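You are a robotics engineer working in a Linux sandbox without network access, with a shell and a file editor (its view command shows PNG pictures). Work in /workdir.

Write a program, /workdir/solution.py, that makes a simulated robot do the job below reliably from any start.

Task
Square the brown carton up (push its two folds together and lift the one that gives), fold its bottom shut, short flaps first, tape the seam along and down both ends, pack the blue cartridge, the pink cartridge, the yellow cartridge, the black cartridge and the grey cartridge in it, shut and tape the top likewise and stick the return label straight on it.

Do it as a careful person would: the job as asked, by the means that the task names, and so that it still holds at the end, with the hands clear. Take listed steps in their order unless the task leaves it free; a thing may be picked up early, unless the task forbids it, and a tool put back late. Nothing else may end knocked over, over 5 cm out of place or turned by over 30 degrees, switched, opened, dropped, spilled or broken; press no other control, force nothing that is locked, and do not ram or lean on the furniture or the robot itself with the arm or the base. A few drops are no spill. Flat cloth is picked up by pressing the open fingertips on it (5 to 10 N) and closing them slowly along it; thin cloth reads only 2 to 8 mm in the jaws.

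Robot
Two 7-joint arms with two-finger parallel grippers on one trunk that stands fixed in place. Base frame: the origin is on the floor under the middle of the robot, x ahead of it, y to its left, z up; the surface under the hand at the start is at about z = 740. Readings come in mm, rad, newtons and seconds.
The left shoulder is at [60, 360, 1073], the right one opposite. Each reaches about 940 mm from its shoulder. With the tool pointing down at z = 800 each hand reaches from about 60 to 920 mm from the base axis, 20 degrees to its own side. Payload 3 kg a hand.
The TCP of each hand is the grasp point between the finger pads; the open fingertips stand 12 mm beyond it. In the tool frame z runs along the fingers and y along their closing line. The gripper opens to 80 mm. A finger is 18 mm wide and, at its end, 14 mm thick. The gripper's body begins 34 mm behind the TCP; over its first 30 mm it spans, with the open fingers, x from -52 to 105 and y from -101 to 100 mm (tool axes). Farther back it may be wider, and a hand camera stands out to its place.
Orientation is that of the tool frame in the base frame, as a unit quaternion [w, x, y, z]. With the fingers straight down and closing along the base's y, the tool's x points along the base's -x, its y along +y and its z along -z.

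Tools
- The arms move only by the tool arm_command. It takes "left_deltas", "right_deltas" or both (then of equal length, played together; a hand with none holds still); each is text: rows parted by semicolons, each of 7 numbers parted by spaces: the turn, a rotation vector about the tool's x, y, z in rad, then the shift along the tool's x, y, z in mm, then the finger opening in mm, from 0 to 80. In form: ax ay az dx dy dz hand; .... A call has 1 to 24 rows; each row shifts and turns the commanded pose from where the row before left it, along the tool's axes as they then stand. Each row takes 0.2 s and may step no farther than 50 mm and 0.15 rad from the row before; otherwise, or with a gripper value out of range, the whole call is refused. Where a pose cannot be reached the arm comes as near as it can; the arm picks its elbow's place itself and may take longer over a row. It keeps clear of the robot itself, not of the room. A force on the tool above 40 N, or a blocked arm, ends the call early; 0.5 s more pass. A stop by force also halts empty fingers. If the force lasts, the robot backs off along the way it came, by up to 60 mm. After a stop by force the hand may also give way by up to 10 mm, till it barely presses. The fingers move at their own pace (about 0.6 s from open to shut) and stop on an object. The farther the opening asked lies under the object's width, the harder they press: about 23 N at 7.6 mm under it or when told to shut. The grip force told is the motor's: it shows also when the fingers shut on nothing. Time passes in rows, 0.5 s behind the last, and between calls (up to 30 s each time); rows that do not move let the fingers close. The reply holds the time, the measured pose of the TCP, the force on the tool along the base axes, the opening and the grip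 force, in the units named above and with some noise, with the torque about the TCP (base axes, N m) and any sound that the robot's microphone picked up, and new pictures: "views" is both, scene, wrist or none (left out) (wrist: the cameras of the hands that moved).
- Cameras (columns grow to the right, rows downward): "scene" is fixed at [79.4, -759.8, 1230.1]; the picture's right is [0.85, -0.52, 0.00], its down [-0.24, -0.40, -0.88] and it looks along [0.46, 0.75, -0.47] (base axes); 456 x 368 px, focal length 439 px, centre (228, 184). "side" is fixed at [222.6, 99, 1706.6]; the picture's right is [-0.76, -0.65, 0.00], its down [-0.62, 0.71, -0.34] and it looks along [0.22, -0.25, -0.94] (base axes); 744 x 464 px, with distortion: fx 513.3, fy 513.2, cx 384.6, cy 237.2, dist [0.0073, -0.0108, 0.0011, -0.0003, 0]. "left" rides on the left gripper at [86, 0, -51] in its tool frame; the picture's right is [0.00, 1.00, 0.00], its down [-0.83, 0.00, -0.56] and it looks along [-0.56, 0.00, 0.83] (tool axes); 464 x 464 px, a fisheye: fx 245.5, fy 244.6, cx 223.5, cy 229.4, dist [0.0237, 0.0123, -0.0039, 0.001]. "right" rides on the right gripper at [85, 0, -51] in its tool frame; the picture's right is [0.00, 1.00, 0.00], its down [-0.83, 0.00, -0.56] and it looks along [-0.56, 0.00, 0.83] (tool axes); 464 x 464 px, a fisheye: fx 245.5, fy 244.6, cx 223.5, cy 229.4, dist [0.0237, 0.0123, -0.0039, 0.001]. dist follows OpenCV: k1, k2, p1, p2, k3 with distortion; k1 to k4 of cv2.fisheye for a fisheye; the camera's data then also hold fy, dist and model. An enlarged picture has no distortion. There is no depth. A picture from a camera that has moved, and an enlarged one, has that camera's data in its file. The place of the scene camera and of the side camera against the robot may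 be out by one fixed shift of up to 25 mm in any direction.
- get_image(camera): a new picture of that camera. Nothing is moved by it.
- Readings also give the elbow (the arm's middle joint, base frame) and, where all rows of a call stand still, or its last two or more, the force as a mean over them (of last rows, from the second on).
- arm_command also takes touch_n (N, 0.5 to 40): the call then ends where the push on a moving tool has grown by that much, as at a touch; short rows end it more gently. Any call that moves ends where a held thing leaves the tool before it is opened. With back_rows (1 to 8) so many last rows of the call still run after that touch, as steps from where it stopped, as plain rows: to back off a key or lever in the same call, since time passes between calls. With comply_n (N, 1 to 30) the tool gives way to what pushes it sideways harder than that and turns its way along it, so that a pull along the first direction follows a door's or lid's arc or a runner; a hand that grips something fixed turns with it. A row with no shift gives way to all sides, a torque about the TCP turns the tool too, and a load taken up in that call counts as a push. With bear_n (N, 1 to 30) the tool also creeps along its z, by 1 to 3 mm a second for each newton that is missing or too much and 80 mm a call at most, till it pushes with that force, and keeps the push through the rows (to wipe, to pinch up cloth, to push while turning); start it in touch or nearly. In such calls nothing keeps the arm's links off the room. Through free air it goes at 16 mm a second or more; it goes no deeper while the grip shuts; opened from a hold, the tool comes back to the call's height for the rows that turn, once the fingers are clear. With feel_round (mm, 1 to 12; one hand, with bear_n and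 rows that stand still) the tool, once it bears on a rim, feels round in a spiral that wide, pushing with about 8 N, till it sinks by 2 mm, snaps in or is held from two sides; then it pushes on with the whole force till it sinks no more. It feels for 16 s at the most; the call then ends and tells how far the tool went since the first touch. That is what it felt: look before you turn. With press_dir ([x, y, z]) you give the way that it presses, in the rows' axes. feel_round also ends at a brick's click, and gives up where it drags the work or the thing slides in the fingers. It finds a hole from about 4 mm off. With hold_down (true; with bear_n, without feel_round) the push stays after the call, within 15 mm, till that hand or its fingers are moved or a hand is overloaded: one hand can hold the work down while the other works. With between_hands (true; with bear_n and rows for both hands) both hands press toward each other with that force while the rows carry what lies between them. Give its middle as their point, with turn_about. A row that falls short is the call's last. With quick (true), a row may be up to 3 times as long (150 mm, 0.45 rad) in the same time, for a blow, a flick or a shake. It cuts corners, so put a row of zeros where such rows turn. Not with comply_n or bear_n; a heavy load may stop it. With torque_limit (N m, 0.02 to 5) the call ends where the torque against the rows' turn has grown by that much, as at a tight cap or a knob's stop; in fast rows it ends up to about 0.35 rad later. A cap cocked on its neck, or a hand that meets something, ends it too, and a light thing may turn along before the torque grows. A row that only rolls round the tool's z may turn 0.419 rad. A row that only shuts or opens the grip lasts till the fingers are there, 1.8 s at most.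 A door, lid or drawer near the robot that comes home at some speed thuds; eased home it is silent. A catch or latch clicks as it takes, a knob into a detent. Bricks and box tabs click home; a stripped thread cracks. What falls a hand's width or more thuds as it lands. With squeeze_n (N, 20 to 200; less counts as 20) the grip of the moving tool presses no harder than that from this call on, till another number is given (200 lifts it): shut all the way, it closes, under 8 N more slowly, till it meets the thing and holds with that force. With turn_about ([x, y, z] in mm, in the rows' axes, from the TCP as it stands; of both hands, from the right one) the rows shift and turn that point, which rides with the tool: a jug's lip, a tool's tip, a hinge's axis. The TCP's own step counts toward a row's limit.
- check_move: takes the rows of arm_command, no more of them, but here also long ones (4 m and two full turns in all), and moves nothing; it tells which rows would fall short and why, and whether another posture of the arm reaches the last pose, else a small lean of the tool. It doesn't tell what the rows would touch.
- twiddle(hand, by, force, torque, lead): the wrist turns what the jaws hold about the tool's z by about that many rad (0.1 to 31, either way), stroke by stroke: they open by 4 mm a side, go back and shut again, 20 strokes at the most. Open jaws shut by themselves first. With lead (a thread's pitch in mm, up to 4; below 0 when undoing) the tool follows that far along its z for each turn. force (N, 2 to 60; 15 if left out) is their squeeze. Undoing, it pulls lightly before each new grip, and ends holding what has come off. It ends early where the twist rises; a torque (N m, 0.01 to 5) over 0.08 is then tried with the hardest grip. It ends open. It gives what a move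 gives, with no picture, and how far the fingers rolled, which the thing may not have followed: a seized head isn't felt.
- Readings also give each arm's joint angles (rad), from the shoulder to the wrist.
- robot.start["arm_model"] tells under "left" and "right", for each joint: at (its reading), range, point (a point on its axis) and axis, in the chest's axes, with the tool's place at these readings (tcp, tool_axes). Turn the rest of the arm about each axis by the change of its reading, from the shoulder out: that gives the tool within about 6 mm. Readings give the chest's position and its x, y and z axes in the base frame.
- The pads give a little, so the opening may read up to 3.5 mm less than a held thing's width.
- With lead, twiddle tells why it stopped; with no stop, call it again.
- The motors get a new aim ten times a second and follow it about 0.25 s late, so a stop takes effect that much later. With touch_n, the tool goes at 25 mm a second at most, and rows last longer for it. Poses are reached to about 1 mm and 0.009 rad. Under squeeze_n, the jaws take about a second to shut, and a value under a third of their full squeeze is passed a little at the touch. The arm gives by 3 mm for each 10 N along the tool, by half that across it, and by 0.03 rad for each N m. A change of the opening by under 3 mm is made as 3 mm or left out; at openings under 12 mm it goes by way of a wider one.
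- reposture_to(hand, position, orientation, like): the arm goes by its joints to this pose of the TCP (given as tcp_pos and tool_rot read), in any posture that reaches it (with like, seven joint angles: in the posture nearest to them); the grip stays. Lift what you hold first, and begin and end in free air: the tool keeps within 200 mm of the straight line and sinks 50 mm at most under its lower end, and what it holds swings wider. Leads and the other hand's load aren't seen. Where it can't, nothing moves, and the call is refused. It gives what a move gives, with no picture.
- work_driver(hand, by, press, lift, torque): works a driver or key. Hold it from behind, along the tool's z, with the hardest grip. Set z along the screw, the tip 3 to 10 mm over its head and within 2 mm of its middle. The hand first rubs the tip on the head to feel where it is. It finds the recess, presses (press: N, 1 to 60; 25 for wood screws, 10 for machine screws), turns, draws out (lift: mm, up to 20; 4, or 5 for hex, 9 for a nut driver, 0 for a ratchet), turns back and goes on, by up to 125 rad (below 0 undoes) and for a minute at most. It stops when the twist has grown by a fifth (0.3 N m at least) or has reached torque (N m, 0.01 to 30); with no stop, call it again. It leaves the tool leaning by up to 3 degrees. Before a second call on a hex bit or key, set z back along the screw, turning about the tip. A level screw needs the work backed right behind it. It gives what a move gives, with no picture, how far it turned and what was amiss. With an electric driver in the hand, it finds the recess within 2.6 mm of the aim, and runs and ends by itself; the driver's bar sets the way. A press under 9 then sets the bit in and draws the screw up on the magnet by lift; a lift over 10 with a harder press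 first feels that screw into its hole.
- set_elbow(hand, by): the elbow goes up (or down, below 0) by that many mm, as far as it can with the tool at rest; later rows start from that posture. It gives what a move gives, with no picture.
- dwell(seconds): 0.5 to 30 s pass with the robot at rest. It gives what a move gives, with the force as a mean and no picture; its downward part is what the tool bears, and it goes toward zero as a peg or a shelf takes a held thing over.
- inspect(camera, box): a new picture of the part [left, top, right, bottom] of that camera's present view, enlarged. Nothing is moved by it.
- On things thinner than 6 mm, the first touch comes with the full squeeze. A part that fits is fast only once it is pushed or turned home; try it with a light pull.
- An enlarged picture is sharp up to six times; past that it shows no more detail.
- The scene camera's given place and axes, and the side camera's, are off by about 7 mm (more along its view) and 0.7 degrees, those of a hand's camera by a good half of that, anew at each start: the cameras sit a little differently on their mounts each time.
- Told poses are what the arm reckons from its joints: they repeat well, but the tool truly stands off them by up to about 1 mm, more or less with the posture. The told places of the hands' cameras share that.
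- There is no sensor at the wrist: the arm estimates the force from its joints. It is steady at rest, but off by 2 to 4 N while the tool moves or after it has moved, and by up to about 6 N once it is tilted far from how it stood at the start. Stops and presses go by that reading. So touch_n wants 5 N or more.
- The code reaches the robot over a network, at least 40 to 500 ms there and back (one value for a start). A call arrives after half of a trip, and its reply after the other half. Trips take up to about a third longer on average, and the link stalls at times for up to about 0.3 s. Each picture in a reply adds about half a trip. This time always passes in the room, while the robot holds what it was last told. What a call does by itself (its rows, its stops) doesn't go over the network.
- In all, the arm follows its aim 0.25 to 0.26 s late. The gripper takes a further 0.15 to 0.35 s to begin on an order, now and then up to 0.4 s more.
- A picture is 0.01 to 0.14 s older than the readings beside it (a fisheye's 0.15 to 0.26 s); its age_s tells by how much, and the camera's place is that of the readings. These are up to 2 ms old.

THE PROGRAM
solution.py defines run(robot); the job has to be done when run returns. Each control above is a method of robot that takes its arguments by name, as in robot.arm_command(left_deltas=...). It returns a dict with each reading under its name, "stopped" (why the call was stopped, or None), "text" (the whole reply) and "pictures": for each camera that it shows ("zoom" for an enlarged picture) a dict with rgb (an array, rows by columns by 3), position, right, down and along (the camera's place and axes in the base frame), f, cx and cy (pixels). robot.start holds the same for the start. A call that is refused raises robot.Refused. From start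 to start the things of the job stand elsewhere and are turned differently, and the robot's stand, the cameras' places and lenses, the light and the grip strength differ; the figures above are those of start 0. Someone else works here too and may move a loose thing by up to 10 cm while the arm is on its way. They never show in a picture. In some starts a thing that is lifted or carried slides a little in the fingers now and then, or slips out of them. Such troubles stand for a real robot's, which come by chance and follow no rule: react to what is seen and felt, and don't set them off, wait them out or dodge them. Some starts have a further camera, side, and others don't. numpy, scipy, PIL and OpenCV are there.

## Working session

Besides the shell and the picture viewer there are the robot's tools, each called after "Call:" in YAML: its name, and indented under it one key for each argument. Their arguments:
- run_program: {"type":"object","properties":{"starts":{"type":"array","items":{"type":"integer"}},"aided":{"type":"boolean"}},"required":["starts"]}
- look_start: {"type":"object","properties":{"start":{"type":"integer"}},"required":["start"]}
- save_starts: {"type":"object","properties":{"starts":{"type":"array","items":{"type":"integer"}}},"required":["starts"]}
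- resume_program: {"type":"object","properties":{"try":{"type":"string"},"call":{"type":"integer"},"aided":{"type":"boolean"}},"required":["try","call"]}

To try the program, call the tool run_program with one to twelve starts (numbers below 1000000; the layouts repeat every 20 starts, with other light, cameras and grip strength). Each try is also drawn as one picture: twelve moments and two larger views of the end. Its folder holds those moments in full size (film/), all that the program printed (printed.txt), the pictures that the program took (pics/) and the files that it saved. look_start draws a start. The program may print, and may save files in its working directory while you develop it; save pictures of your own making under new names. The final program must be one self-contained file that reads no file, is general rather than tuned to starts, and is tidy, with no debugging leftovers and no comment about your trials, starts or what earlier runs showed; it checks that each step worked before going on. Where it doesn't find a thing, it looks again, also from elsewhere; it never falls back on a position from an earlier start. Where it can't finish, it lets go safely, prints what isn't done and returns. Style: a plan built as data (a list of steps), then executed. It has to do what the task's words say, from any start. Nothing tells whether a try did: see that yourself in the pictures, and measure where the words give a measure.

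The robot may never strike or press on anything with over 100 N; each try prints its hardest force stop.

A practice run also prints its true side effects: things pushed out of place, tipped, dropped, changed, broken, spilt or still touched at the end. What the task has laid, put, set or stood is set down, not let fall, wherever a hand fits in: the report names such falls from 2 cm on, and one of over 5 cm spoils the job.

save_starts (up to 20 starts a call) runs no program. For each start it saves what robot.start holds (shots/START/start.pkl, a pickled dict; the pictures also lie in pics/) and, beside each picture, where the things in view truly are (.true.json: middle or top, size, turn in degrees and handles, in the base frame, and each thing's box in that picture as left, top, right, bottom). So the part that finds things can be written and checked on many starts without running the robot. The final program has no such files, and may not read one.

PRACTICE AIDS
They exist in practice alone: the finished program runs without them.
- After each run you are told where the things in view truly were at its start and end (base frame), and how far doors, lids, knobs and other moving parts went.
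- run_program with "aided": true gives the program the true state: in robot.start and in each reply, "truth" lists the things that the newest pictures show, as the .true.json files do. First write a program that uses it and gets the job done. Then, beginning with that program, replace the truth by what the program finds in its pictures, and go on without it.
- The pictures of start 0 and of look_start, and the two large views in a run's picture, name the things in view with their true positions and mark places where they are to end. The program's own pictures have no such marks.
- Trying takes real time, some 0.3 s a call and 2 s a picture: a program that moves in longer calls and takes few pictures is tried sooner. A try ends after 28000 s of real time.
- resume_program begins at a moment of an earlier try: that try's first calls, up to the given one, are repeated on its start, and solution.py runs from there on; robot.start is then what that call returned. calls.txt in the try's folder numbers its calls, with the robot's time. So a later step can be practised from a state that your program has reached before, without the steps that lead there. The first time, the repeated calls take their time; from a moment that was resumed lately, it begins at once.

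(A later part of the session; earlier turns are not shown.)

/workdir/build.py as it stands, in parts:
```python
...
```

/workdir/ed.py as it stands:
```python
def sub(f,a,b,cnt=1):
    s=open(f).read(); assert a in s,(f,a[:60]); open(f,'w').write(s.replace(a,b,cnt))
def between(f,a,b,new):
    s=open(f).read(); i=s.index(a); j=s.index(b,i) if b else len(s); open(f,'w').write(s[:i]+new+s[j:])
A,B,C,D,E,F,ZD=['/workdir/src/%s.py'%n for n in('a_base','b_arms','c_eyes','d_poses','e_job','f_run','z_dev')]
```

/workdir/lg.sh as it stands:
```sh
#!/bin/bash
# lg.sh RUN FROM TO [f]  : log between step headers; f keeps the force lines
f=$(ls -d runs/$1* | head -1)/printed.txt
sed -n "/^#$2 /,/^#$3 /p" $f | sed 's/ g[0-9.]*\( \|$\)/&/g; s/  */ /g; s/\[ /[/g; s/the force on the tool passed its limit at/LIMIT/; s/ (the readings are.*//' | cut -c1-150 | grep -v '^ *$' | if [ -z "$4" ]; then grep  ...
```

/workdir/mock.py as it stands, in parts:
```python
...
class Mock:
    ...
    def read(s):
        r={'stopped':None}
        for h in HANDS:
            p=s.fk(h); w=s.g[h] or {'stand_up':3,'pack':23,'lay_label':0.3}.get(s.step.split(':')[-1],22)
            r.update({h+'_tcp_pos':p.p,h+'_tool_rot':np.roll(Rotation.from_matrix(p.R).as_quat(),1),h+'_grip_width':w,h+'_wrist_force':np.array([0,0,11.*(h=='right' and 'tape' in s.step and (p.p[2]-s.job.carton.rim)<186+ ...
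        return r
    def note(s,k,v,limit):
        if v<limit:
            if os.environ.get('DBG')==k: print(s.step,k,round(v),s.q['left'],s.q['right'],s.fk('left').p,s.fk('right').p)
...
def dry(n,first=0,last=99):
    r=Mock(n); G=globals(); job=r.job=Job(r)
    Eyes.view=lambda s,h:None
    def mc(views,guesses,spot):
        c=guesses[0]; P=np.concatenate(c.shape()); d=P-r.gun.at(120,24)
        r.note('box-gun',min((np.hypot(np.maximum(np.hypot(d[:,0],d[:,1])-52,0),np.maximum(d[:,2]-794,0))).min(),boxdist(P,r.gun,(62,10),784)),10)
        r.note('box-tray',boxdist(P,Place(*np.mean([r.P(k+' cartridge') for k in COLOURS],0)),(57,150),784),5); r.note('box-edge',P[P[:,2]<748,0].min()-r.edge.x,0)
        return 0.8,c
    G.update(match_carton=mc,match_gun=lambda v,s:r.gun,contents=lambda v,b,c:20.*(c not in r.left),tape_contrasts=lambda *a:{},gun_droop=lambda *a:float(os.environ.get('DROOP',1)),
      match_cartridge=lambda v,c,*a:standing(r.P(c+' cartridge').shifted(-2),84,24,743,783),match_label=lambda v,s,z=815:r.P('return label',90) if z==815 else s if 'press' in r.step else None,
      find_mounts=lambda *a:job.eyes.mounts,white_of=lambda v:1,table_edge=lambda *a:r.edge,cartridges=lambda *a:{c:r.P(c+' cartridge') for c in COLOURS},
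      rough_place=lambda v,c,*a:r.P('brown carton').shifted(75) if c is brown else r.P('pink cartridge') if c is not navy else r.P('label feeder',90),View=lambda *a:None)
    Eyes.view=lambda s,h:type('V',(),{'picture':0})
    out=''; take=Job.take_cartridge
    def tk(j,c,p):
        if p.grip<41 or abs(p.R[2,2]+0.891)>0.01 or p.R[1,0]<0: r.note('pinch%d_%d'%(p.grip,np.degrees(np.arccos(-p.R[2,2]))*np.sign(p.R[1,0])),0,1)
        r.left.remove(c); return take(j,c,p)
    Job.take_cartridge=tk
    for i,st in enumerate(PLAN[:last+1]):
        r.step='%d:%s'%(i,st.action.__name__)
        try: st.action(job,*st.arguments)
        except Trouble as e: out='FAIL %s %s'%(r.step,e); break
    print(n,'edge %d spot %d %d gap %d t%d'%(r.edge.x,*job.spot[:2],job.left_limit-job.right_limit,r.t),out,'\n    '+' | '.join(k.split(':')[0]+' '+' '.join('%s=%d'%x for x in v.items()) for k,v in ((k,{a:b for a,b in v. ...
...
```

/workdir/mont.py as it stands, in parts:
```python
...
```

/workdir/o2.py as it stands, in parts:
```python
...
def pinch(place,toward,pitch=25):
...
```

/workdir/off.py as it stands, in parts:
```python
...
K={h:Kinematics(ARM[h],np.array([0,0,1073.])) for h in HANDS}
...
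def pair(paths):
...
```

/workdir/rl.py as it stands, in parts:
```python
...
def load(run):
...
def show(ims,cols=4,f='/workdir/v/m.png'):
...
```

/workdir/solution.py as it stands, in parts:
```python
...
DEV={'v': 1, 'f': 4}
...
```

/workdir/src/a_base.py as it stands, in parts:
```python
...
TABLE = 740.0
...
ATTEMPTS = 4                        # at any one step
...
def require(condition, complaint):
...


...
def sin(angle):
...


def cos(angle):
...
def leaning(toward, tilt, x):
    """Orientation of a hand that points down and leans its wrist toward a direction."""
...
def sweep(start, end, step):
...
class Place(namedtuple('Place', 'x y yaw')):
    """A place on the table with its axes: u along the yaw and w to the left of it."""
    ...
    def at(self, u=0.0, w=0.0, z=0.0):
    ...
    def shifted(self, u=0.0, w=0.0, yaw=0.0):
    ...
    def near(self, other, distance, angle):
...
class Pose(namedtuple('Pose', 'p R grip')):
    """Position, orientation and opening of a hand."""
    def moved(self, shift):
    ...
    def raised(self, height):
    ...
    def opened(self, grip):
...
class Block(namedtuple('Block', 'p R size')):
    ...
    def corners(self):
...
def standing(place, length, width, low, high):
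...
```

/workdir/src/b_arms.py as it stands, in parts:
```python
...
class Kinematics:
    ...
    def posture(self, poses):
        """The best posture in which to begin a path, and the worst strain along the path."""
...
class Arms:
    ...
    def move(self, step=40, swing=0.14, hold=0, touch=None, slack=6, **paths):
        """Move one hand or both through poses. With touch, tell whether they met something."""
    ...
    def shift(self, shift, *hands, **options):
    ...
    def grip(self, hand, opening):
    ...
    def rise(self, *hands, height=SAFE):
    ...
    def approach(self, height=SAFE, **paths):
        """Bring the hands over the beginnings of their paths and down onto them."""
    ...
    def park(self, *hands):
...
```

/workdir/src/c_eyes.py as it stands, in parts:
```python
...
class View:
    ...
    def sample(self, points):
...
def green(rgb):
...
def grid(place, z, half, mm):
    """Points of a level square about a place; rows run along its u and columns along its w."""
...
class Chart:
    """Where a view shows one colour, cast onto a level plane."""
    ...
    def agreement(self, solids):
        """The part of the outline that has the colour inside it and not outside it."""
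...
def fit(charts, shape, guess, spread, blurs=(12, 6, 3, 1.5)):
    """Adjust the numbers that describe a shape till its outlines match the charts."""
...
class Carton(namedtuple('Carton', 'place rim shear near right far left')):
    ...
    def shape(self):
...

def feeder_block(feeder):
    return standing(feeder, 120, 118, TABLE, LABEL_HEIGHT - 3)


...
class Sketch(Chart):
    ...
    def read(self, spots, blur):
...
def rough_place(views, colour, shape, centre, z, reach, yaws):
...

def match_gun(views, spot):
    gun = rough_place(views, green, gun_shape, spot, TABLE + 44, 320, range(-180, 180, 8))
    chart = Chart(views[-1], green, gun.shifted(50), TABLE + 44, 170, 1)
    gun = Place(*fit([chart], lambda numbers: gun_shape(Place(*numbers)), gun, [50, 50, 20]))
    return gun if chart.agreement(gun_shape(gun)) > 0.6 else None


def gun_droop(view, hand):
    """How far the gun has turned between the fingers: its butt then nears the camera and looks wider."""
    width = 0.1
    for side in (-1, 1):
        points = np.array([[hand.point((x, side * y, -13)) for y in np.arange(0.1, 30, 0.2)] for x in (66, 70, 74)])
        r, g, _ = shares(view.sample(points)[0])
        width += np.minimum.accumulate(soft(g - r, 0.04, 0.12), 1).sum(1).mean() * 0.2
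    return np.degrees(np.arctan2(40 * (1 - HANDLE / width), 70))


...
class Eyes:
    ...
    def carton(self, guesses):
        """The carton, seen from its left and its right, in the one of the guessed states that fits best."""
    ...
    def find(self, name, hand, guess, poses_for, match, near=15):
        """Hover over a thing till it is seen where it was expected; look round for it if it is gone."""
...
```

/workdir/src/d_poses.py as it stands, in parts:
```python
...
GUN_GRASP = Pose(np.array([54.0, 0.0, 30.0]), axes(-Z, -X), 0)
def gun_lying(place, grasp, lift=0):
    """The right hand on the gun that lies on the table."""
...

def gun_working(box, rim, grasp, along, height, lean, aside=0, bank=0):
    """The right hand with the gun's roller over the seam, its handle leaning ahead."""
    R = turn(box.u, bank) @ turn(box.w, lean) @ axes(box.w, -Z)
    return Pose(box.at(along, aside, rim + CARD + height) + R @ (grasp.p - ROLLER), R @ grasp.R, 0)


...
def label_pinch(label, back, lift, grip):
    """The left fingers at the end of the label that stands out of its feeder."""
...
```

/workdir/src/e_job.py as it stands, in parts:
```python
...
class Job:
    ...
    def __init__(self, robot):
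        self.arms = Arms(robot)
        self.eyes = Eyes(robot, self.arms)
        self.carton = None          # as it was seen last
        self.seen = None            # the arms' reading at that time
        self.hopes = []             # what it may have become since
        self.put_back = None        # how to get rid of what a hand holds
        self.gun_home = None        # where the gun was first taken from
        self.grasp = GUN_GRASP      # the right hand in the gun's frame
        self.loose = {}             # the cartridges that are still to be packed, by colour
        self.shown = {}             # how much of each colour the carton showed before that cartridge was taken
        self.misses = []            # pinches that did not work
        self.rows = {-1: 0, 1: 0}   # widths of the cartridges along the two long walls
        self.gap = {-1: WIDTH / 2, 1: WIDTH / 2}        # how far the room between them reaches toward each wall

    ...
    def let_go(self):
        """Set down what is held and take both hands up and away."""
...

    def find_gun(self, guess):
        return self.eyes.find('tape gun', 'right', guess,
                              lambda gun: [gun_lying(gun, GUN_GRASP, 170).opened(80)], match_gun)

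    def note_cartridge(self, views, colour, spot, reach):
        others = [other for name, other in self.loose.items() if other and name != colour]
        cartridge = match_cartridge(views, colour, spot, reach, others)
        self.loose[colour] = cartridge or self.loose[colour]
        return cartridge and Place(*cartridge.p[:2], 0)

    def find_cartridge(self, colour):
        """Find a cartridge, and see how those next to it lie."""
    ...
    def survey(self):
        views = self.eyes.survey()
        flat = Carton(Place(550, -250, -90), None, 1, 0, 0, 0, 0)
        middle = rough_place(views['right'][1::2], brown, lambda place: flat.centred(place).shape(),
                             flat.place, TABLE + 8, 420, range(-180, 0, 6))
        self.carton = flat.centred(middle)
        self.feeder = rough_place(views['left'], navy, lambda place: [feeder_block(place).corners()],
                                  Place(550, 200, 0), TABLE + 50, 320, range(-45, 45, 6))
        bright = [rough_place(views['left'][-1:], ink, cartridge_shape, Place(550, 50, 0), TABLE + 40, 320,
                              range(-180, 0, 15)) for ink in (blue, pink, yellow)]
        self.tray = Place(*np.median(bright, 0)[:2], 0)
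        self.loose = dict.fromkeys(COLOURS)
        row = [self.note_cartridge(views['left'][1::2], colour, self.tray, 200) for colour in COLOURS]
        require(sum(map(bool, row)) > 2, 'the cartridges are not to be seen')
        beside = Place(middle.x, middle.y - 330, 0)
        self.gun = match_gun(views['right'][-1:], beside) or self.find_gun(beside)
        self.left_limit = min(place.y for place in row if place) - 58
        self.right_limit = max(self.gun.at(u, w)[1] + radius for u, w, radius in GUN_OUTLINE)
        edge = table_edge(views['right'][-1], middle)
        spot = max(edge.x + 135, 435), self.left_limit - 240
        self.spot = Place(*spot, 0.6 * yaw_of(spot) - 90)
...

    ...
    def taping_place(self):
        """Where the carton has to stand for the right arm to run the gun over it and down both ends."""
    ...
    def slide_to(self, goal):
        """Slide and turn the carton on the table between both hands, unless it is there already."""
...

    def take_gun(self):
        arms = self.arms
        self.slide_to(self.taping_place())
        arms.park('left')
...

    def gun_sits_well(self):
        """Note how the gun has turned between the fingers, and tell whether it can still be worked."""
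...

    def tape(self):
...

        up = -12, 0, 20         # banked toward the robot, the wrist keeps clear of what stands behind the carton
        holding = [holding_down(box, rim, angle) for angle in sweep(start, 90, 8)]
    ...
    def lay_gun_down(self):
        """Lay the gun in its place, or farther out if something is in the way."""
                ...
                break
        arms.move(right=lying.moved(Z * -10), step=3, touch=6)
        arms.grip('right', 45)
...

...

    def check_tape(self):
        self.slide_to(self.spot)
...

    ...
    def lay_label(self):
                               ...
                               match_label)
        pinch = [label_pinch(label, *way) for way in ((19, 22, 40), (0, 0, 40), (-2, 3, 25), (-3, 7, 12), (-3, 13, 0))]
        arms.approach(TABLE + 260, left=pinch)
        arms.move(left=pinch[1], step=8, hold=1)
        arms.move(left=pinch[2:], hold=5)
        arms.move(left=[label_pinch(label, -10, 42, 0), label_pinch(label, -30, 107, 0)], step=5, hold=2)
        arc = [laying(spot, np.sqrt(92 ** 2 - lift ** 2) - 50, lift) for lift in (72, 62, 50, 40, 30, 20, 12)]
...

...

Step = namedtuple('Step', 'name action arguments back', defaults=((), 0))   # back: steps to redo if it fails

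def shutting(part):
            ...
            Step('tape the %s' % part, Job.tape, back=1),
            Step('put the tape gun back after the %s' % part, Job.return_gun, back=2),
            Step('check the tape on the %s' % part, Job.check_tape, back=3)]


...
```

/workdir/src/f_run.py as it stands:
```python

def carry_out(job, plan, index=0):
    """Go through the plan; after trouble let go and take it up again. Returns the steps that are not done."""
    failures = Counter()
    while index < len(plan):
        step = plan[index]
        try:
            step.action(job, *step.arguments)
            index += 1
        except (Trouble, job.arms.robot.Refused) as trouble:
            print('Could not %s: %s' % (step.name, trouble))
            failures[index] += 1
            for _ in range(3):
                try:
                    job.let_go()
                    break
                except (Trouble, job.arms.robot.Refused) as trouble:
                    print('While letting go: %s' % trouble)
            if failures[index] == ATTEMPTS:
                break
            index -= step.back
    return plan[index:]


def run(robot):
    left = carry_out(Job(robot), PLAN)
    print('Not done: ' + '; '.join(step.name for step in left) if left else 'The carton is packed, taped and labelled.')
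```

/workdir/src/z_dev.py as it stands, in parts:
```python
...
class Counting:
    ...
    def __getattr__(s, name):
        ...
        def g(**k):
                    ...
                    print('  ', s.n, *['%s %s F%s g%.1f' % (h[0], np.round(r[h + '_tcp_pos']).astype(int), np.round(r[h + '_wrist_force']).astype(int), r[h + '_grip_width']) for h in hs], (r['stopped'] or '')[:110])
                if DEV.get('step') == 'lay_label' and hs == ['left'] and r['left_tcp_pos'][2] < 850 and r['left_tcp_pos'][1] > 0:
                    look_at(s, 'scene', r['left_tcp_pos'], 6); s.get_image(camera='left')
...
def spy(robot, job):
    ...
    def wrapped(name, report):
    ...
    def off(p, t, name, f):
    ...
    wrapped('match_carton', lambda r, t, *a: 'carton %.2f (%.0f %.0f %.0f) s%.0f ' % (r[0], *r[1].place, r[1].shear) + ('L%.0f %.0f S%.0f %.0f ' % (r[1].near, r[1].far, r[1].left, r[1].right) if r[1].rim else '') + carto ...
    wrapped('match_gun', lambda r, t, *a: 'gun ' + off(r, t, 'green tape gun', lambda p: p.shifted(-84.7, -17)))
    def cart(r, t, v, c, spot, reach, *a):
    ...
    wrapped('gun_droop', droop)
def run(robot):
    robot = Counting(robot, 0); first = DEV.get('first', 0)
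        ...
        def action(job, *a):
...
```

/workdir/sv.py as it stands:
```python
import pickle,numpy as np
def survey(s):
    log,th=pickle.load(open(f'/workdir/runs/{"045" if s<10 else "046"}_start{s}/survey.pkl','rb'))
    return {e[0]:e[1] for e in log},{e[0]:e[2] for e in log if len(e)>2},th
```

```bash
cd /workdir && sed -i 's/up = -12, 0, 20 /up = -14, 0, 13 /' src/e_job.py && LEAF=70 python3 mock.py last=8 2>&1 | grep -o "^[0-9]* edge\| 8 [^|]*" | tr '\n' ' '; ./lg.sh 091_start31 9 7 f | sed -n 1,22p; ./lg.sh 091_start32 20 21 f | head -24
```

```text
0 edge 1 edge 2 edge 3 edge 4 edge 5 edge 6 edge 7 edge 8 edge 9 edge 10 edge 11 edge 12 edge 13 edge 14 edge 15 edge 16 edge 17 edge 18 edge 19 edge #9 return_gun @205 t452
 206 r [414 -348 1250] F[2 0 -8] g21.9 
 208 r [447 -475 1246] F[1 0 -8] g21.9 
 209 r [469 -641 1246] F[-1 0 -6] g21.9 
 213 droop 5.4 true 5.0 c [-34.1 18.3 4.5] grasp 53.1
 214 r [469 -640 1070] F[0 0 -6] g21.9 
 215 r [469 -641 932] F[-1 -2 -1] g0.0 stopped in row 6 (right hand): the held thing left the tool; the commanded pose is now the measured one
FAILED 215 [('return_gun', 1491), ('lay_gun_down', 1484)]
Could not put the tape gun back after the bottom: stopped in row 6 (right hand): the held thing left the tool; the commanded pose is now the measured 
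#7 take_gun @220 t480
#20 take_gun @671 t1560
 675 l [352 -263 826] F[-7 5 2] g60.1 r [519 -330 827] F[6 -3 -3] g60.1 
 676 l [378 -261 825] F[-6 9 2] g60.1 r [492 -400 828] F[5 -8 -3] g60.1 
 683 carton 0.78 (436 -331 -141) s90 L32 34 S88 88 err 1.0 0.7 -0.4 | wall 89 34 33 90 89
 687 gun (375 -654 12) err -0.9 -0.4 0.1
 691 r [427 -643 799] F[0 -2 -6] g21.8 
 692 r [428 -642 921] F[-2 -1 -1] g0.0 stopped in row 4 (right hand): the held thing left the tool; the commanded pose is now the measured one
FAILED 692 [('take_gun', 1410), ('rise', 341)]
Could not take the tape gun for the top: stopped in row 4 (right hand): the held thing left the tool; the commanded pose is now the measured one
#20 take_gun @697 t1614
 702 carton 0.78 (436 -330 -141) s90 L32 34 S88 88 err 0.6 0.7 -0.4 | wall 89 34 33 90 89
 706 gun (365 -650 7) err -1.2 -0.3 0.1
 710 r [418 -643 799] F[0 -1 -7] g21.8 
 711 r [419 -643 1069] F[-1 -1 -6] g21.8 
 712 droop 1.4 true -0.2 c [-31.7 18.1 0.3] grasp 54.0
#21 tape @712 t1641
```

```bash
cd /workdir && python3 - <<'EOF'
exec(open('rl.py').read())
L=load('091_start31'); ims=[]
G=[(V,a,r,t) for n,V,a,r,t in L if n=='match_gun']
for V,a,r,t in G[1:4]: ims.append(V[0].rgb*0.85)
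print(G[2][3].get('green tape gun'))
fs=sorted(glob.glob('runs/091_start30/pics/*zoom*.png')); print(fs)
show(ims,3)
EOF
```

```text
{'name': 'green tape gun', 'centre': [437.0, -696.0, 767.0], 'size': [307.0, 125.0, 58.0], 'yaw': 69.0, 'tilt': 176, 'foot_top_z': [727.0, 808.0], 'handles': [[387.0, -777.0, 761.0]], 'n': 229}
['runs/091_start30/pics/722_zoom.png', 'runs/091_start30/pics/725_zoom.png', 'runs/091_start30/pics/728_zoom.png']
```

```bash
cd /workdir && grep -n "up = " src/e_job.py; LEAF=120 python3 mock.py 8 12 1 15 last=8 2>&1 | cut -c1-400
```

```text
279:        up = -14, 0, 13         # banked toward the robot, the wrist keeps clear of what stands behind the carton
12 edge 245 spot 435 -291 gap 499 t438  
    2 gunr=7
8 edge 250 spot 435 -304 gap 482 t440  
    1 box-edge=-17 leafl=111 | 2 gunr=7 leafr=111 | 6 leafr=109 | 7 leafr=62 | 8 leafr=110
1 edge 249 spot 435 -325 gap 513 t438  
    1 leafl=116 | 2 gunr=7
15 edge 245 spot 435 -313 gap 503 t440  
    2 gunr=7
```

View /workdir/v/m.png

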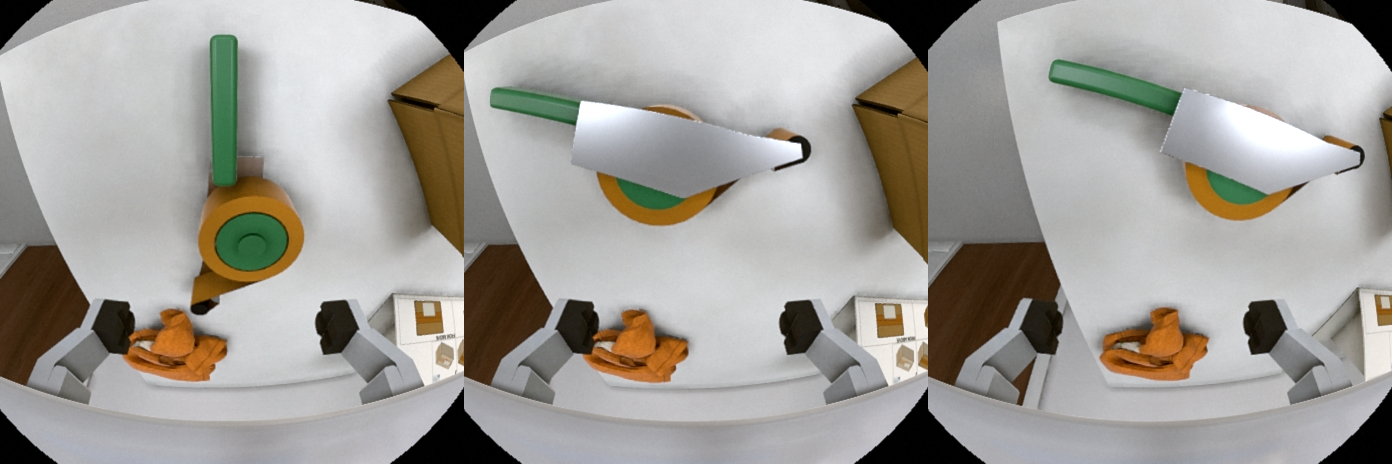

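```bash
cd /workdir && ls runs/091_start30/pics/72[2-9]* runs/091_start30/pics/73[01]* | grep png; python3 mont.py v/m2.png 3 400 runs/091_start30/pics/722_zoom.png runs/091_start30/pics/725_zoom.png runs/091_start30/pics/728_zoom.png runs/091_start30/pics/723_left.png runs/091_start30/pics/726_left.png runs/091_start30/pics/729_left.png; ./lg.sh 091_start30 24 25 f | head; ./lg.sh 091_start32 24 25 f | head -5
```

```text
runs/091_start30/pics/722_zoom.png
runs/091_start30/pics/723_left.png
runs/091_start30/pics/725_zoom.png
runs/091_start30/pics/726_left.png
runs/091_start30/pics/728_zoom.png
runs/091_start30/pics/729_left.png
#24 lay_label @654 t1414
 654 label NOT FOUND ([404.0, 202.0, 815.0])
 659 l [367 208 965] F[4 -2 -1] g79.6 
 660 label (405 202 -10) err 1.0 -0.1 0.5
 661 l [367 207 1000] F[3 -2 -4] g79.6 
 662 l [340 213 1000] F[5 -2 -1] g79.6 
 669 l [363 210 837] F[1 -1 17] g4.4 
 676 l [410 -225 870] F[4 -3 5] g0.2 
 677 l [410 -225 870] F[3 -4 5] g0.2 
 680 r [385 -297 860] F[-2 2 12] g30.2 
#24 lay_label @796 t1847
 796 label NOT FOUND ([470.0, 183.0, 815.0])
 802 label (471 183 10) err 0.9 0.0 -0.5
 811 l [429 176 836] F[0 4 17] g4.9 
 refused 815 reposture_to left [404. -251. 1000.] it found no way there; nothing movedls: cannot access 'runs/091_start30/pics/73[01]*': No such file or directory
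```

View /workdir/v/m2.png

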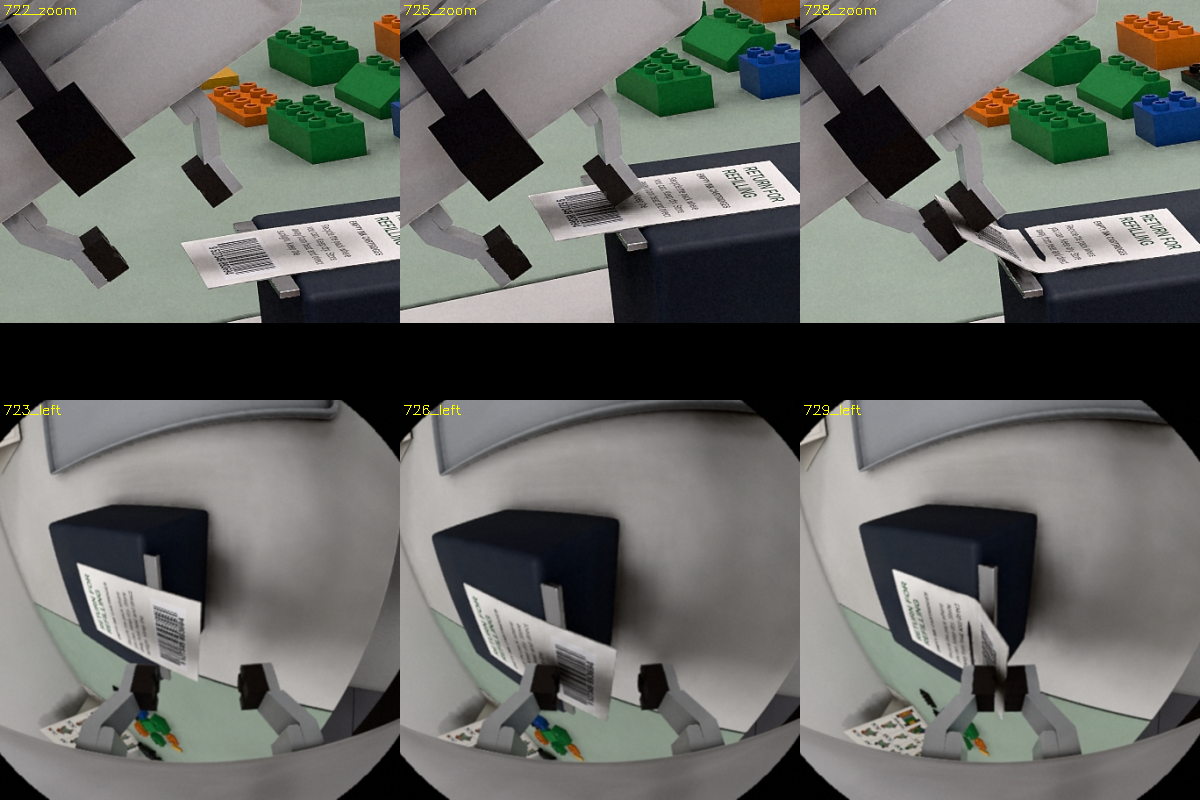

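```bash
cd /workdir && python3 - <<'EOF'
exec(open('rl.py').read())
L=load('091_start31'); ims=[]
G=[(V,a,r,t) for n,V,a,r,t in L if n=='match_gun']
P=Place(387,-777,69)
for V,a,r,t in G[2:4]:
    for z in (776,794):
        rgb=V[0].sample(grid(P.shifted(80),z,170,0.8))[0]; im=np.ascontiguousarray(rgb*0.8); g=green(rgb)
        im[...,0]=np.where(g>0.5,1,im[...,0])
        for k in range(-160,161,20):
            i=int(212+k/0.8); im[i,::4]=(0,0,1); im[::4,i]=(0,0,1)
        ims.append(im[:,100:330])
show(ims,4)
EOF
```

```text
(no output)
```

View /workdir/v/m.png

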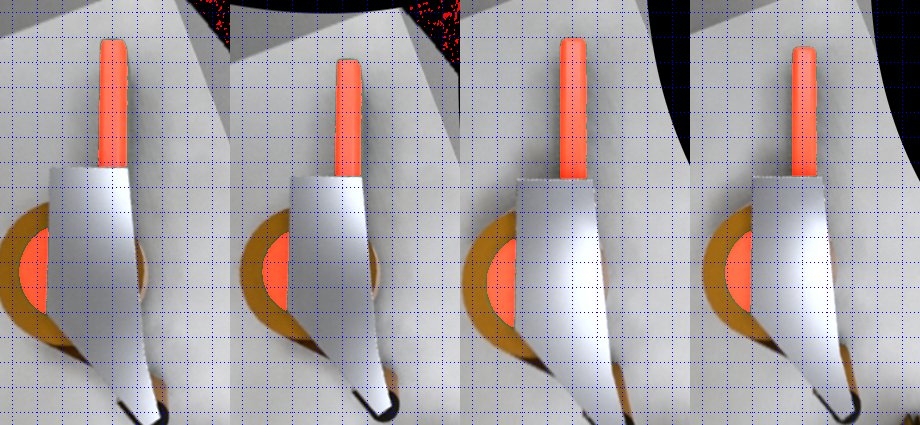

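```bash
cd /workdir && python3 - <<'EOF'
from ed import *
sub(C,'''def feeder_block(''','''def overturned_gun_shape(gun):
    hub = [gun.at(122 + 36.3 * cos(angle), -27 - 36.3 * sin(angle), TABLE + 54) for angle in range(25, 160, 10)]
    return [standing(gun.shifted(-8), 108, 21, TABLE + 10, TABLE + 36).corners(), np.array(hub)]


def feeder_block(''')
between(C,"def match_gun(","def gun_droop",'''def match_gun(views, spot, shape=gun_shape):
    gun = rough_place(views, green, shape, spot, TABLE + 44, 320, range(-180, 180, 8))
    chart = Chart(views[-1], green, gun.shifted(50), TABLE + 44, 170, 1)
    gun = Place(*fit([chart], lambda numbers: shape(Place(*numbers)), gun, [50, 50, 20]))
    return gun if chart.agreement(shape(gun)) > 0.6 else None


''')
EOF
cat > t8.py <<'EOF'
exec(open('rl.py').read())
def m(views,spot,shape):
    gun = rough_place(views, green, shape, spot, TABLE + 44, 320, range(-180, 180, 8))
    chart = Chart(views[-1], green, gun.shifted(50), TABLE + 44, 170, 1)
    gun = Place(*fit([chart], lambda numbers: shape(Place(*numbers)), gun, [50, 50, 20]))
    return np.round(gun),round(float(chart.agreement(shape(gun))),2)
for run in ('091_start31','091_start32','091_start30'):
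  for n,V,a,r,t in [x for x in load(run) if x[0]=='match_gun'][:7]:
    print(*m(V,a[0],gun_shape),*m(V,a[0],overturned_gun_shape))
EOF
python3 t8.py
```

```text
[ 417. -637.   -4.] 0.76 [ 421. -643.   -2.] 0.41
[ 416. -638.   -3.] 0.95 [ 424. -639.   -3.] 0.5
[ 385. -782. -109.] 0.56 [ 389. -774.   69.] 0.77
[ 384. -782.   68.] 0.42 [ 388. -772.   69.] 0.92
[ 570. -759.  128.] 0.01 [ 502. -681.   69.] 0.03
[ 558. -741.  132.] 0.11 [ 480. -673.   67.] 0.25
[ 448. -865.  119.] 0.04 [ 391. -772.   68.] 0.82
[ 376. -652.   11.] 0.75 [ 375. -657.   12.] 0.55
[ 376. -654.   12.] 0.95 [ 382. -653.   12.] 0.51
[ 376. -655.   12.] 0.95 [ 385. -653.   14.] 0.5
[ 376. -654.   12.] 0.95 [ 386. -652.   13.] 0.51
[ 374. -654.   12.] 0.95 [ 383. -652.   13.] 0.5
[ 374. -654.   12.] 0.95 [ 383. -653.   13.] 0.5
[ 375. -654.   12.] 0.95 [ 384. -652.   13.] 0.51
[ 410. -601.   -1.] 0.76 [ 414. -607.   -2.] 0.43
[ 410. -604.    0.] 0.95 [ 415. -604.    3.] 0.45
[ 411. -604.    0.] 0.95 [ 416. -605.   -2.] 0.47
[ 411. -604.    0.] 0.95 [ 415. -603.    4.] 0.42
[ 410. -605.    1.] 0.95 [ 415. -604.    4.] 0.43
[ 410. -605.    1.] 0.95 [ 415. -604.    4.] 0.43
[ 410. -604.    0.] 0.95 [ 414. -603.    4.] 0.41
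```

```bash
cd /workdir && python3 - <<'EOF'
from ed import *
sub(D,"def gun_working(",'''def on_butt(place, a, height, lean):
    """The right hand near the butt of a gun that points along a place, leaning toward its head."""
    return Pose(place.at(a, 0, TABLE + height), leaning(place.u, lean, -place.u), 0)


def tipping_gun(home):
    """The way on which a gun that hangs by its butt is swung past upright and laid down on its other side."""
    back = home.shifted(yaw=180)
    arc = [on_butt(back, 305 * cos(angle) - 255, 30 * cos(angle) + 292 * sin(angle), 15 + angle * 0.4)
           for angle in sweep(78, 2, 8)]
    return [on_butt(back, -190, 310, -10), on_butt(back, -190, 310, 46), *arc]


def gun_working(''')
between(E,"    def find_gun(","    def note_cartridge",'''    def find_gun(self, guess):
        """Find the gun and see which of its sides is up."""
        def match(views, spot):
            gun = match_gun(views, spot, gun_shape)
            self.overturned = not gun
            return gun or match_gun(views, spot, overturned_gun_shape)

        self.gun = self.eyes.find('tape gun', 'right', guess, lambda gun: [gun_lying(gun, GUN_GRASP, 170).opened(80)],
                                  match)

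''')
sub(C,"def match_gun(views, spot, shape=gun_shape):","def match_gun(views, spot, shape):")
sub(E,"        self.gun = match_gun(views['right'][-1:], beside) or self.find_gun(beside)\n","""        self.gun = match_gun(views['right'][-1:], beside, gun_shape)
        if not self.gun:
            self.find_gun(beside)
""")
sub(E,"        self.grasp = GUN_GRASP      #","        self.overturned = False     # whether it lies on its wrong side\n        self.grasp = GUN_GRASP      #")
between(E,"    def take_gun(self)","    def gun_sits_well",'''    def close_on_handle(self, grasp):
        arms = self.arms
        arms.move(right=grasp.moved(Z * 50).opened(45))
        require(not arms.move(right=grasp.opened(45), step=5, touch=8), 'the fingers met the gun on their way down')
        require(17 < arms.grip('right', 0) < 26, 'the handle is not between the fingers')

    def release_handle(self):
        arms = self.arms
        arms.shift(Z * -35, 'right', step=3, touch=6)
        arms.grip('right', 45)
        arms.shift(Z * 50, 'right', step=15)

    def turn_gun_over(self):
        arms, way = self.arms, tipping_gun(self.gun_home)

        def lay():
            if arms.grip('right', 0) > 10:
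                arms.approach(self.carton.rim + 330, right=way)
                arms.move(right=way[1:], step=12, swing=0.08)
                self.release_handle()

        self.close_on_handle(on_butt(self.gun, -42, 20, -10))
        self.put_back = lay
        arms.shift(Z * 280, 'right', step=12, slack=60)
        lay()
        self.put_back = None
        self.find_gun(self.gun_home)
        require(not self.overturned, 'the gun still lies on its wrong side')

    def pick_gun_up(self):
        arms = self.arms
        arms.park('left')
        self.find_gun(self.gun)
        self.gun_home = self.gun_home or self.gun
        if self.overturned:
            self.turn_gun_over()
        self.close_on_handle(gun_lying(self.gun, GUN_GRASP))
        self.put_back, self.grasp = self.lay_gun_down, GUN_GRASP
        arms.shift(Z * 30, 'right', step=8)
        arms.rise('right')
        require(self.gun_sits_well(), 'the gun has slipped')

    def take_gun(self):
        self.slide_to(self.taping_place())
        self.pick_gun_up()

''')
between(E,"        arms.move(right=lying.moved(Z * -10), step=3, touch=6)","    def check_tape",'''        self.release_handle()

    def return_gun(self):
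        if not self.put_back:
            self.pick_gun_up()
        self.lay_gun_down()
        self.put_back, goal = None, self.gun
        self.find_gun(goal)
        require(self.gun.near(goal, 30, 15) and not self.overturned, 'the gun does not lie in its place')

''')
sub(E,"up = -14, 0, 13 ","up = -16, 0, 9  ")
sub(E,"Step = namedtuple('Step', 'name action arguments back', defaults=((), 0))   # back: steps to redo if it fails","""# back: how many earlier steps to redo if this one fails; needed: whether the later ones depend on it
Step = namedtuple('Step', 'name action arguments back needed', defaults=((), 0, True))""")
sub(E,"Job.return_gun, back=2)","Job.return_gun, needed=False)")
between(F,"def carry_out","def run(",'''def carry_out(job, plan, index=0):
    """Go through the plan; after trouble let go and take it up again. Returns the steps that are not done."""
    failures, skipped = Counter(), []
    while index < len(plan):
        step = plan[index]
        try:
            step.action(job, *step.arguments)
            index += 1
        except (Trouble, job.arms.robot.Refused) as trouble:
            print('Could not %s: %s' % (step.name, trouble))
            failures[index] += 1
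            for _ in range(3):
                try:
                    job.let_go()
                    break
                except (Trouble, job.arms.robot.Refused) as trouble:
                    print('While letting go: %s' % trouble)
            if failures[index] < ATTEMPTS:
                index -= step.back
            elif step.needed:
                break
            else:
                skipped.append(step)
                index += 1
    return skipped + plan[index:]


''')
sub(E,"""        pinch = [label_pinch(label, *way) for way in ((19, 22, 40), (0, 0, 40), (-2, 3, 25), (-3, 7, 12), (-3, 13, 0))]""","""        pinch = [label_pinch(label, *way) for way in ((19, 22, 40), (0, 0, 40), (-2, 3, 25), (-3, 8, 14), (-3, 18, 0))]""")
sub(E,"        arms.move(left=pinch[2:], hold=5)\n","        arms.move(left=pinch[2:4], hold=3)\n        arms.move(left=pinch[4], hold=5)\n")
sub(ZD,"wrapped('match_gun', lambda r, t, *a: 'gun ' + off(r, t, 'green tape gun', lambda p: p.shifted(-84.7, -17)))","wrapped('match_gun', lambda r, t, v, s, f: ('gun ' if f is gun_shape else 'OVERTURNED ') + off(r, t, 'green tape gun', lambda p: p.shifted(-84.7, -17 if f is gun_shape else 17)))")
between(ZD,"                if DEV.get('step') == 'lay_label'","            return r\n        return g\n    def fresh","")
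sub('mock.py',"match_gun=lambda v,s:r.gun","match_gun=lambda v,s,f:r.gun")
EOF
LEAF=100 python3 mock.py 8 9 12 18 2 19 last=8 2>&1 | grep -o "^[0-9]* edge\| 8 leaf[^|]*" | tr '\n' ' '
cat > t9.py <<'EOF'
from off import *
for home in (Place(416,-638,-3),Place(375,-654,12),Place(560,-600,10),Place(370,-580,-12),Place(600,-680,-12)):
    w=tipping_gun(home); w=[w[0].raised(1247)]+w
    print(home,pair({'right':w}),[round(K['right'].posture([on_butt(home.shifted(0,-60,y),-42,h,-10) for h in (20,170,300)])[1],1) for y in range(0,360,45)])
EOF
python3 t9.py; ./build.py from=091_start31:7a v=2 last=7 f=2
```

```text
9 edge 8 edge  8 leafr=86 12 edge 18 edge 2 edge 19 edge Place(x=416, y=-638, yaw=-3) ([0.8], 999, 184) [np.float64(0.1), np.float64(0.0), np.float64(0.0), np.float64(0.0), np.float64(0.6), np.float64(0.6), np.float64(0.1), np.float64(0.2)]
Place(x=375, y=-654, yaw=12) ([1.1], 999, 198) [np.float64(0.0), np.float64(0.0), np.float64(0.0), np.float64(0.3), np.float64(0.6), np.float64(0.2), np.float64(0.2), np.float64(0.2)]
Place(x=560, y=-600, yaw=10) ([18.9], 999, 273) [np.float64(0.0), np.float64(0.0), np.float64(0.0), np.float64(0.0), np.float64(0.5), np.float64(0.3), np.float64(0.0), np.float64(0.0)]
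Place(x=370, y=-580, yaw=-12) ([10.9], 999, 115) [np.float64(0.6), np.float64(0.3), np.float64(0.0), np.float64(0.0), np.float64(0.7), np.float64(0.8), np.float64(0.4), np.float64(0.7)]
Place(x=600, y=-680, yaw=-12) ([40.3], 999, 305) [np.float64(0.0), np.float64(0.0), np.float64(0.0), np.float64(0.0), np.float64(0.3), np.float64(0.4), np.float64(0.0), np.float64(0.0)]
resume 091_start31 220
```

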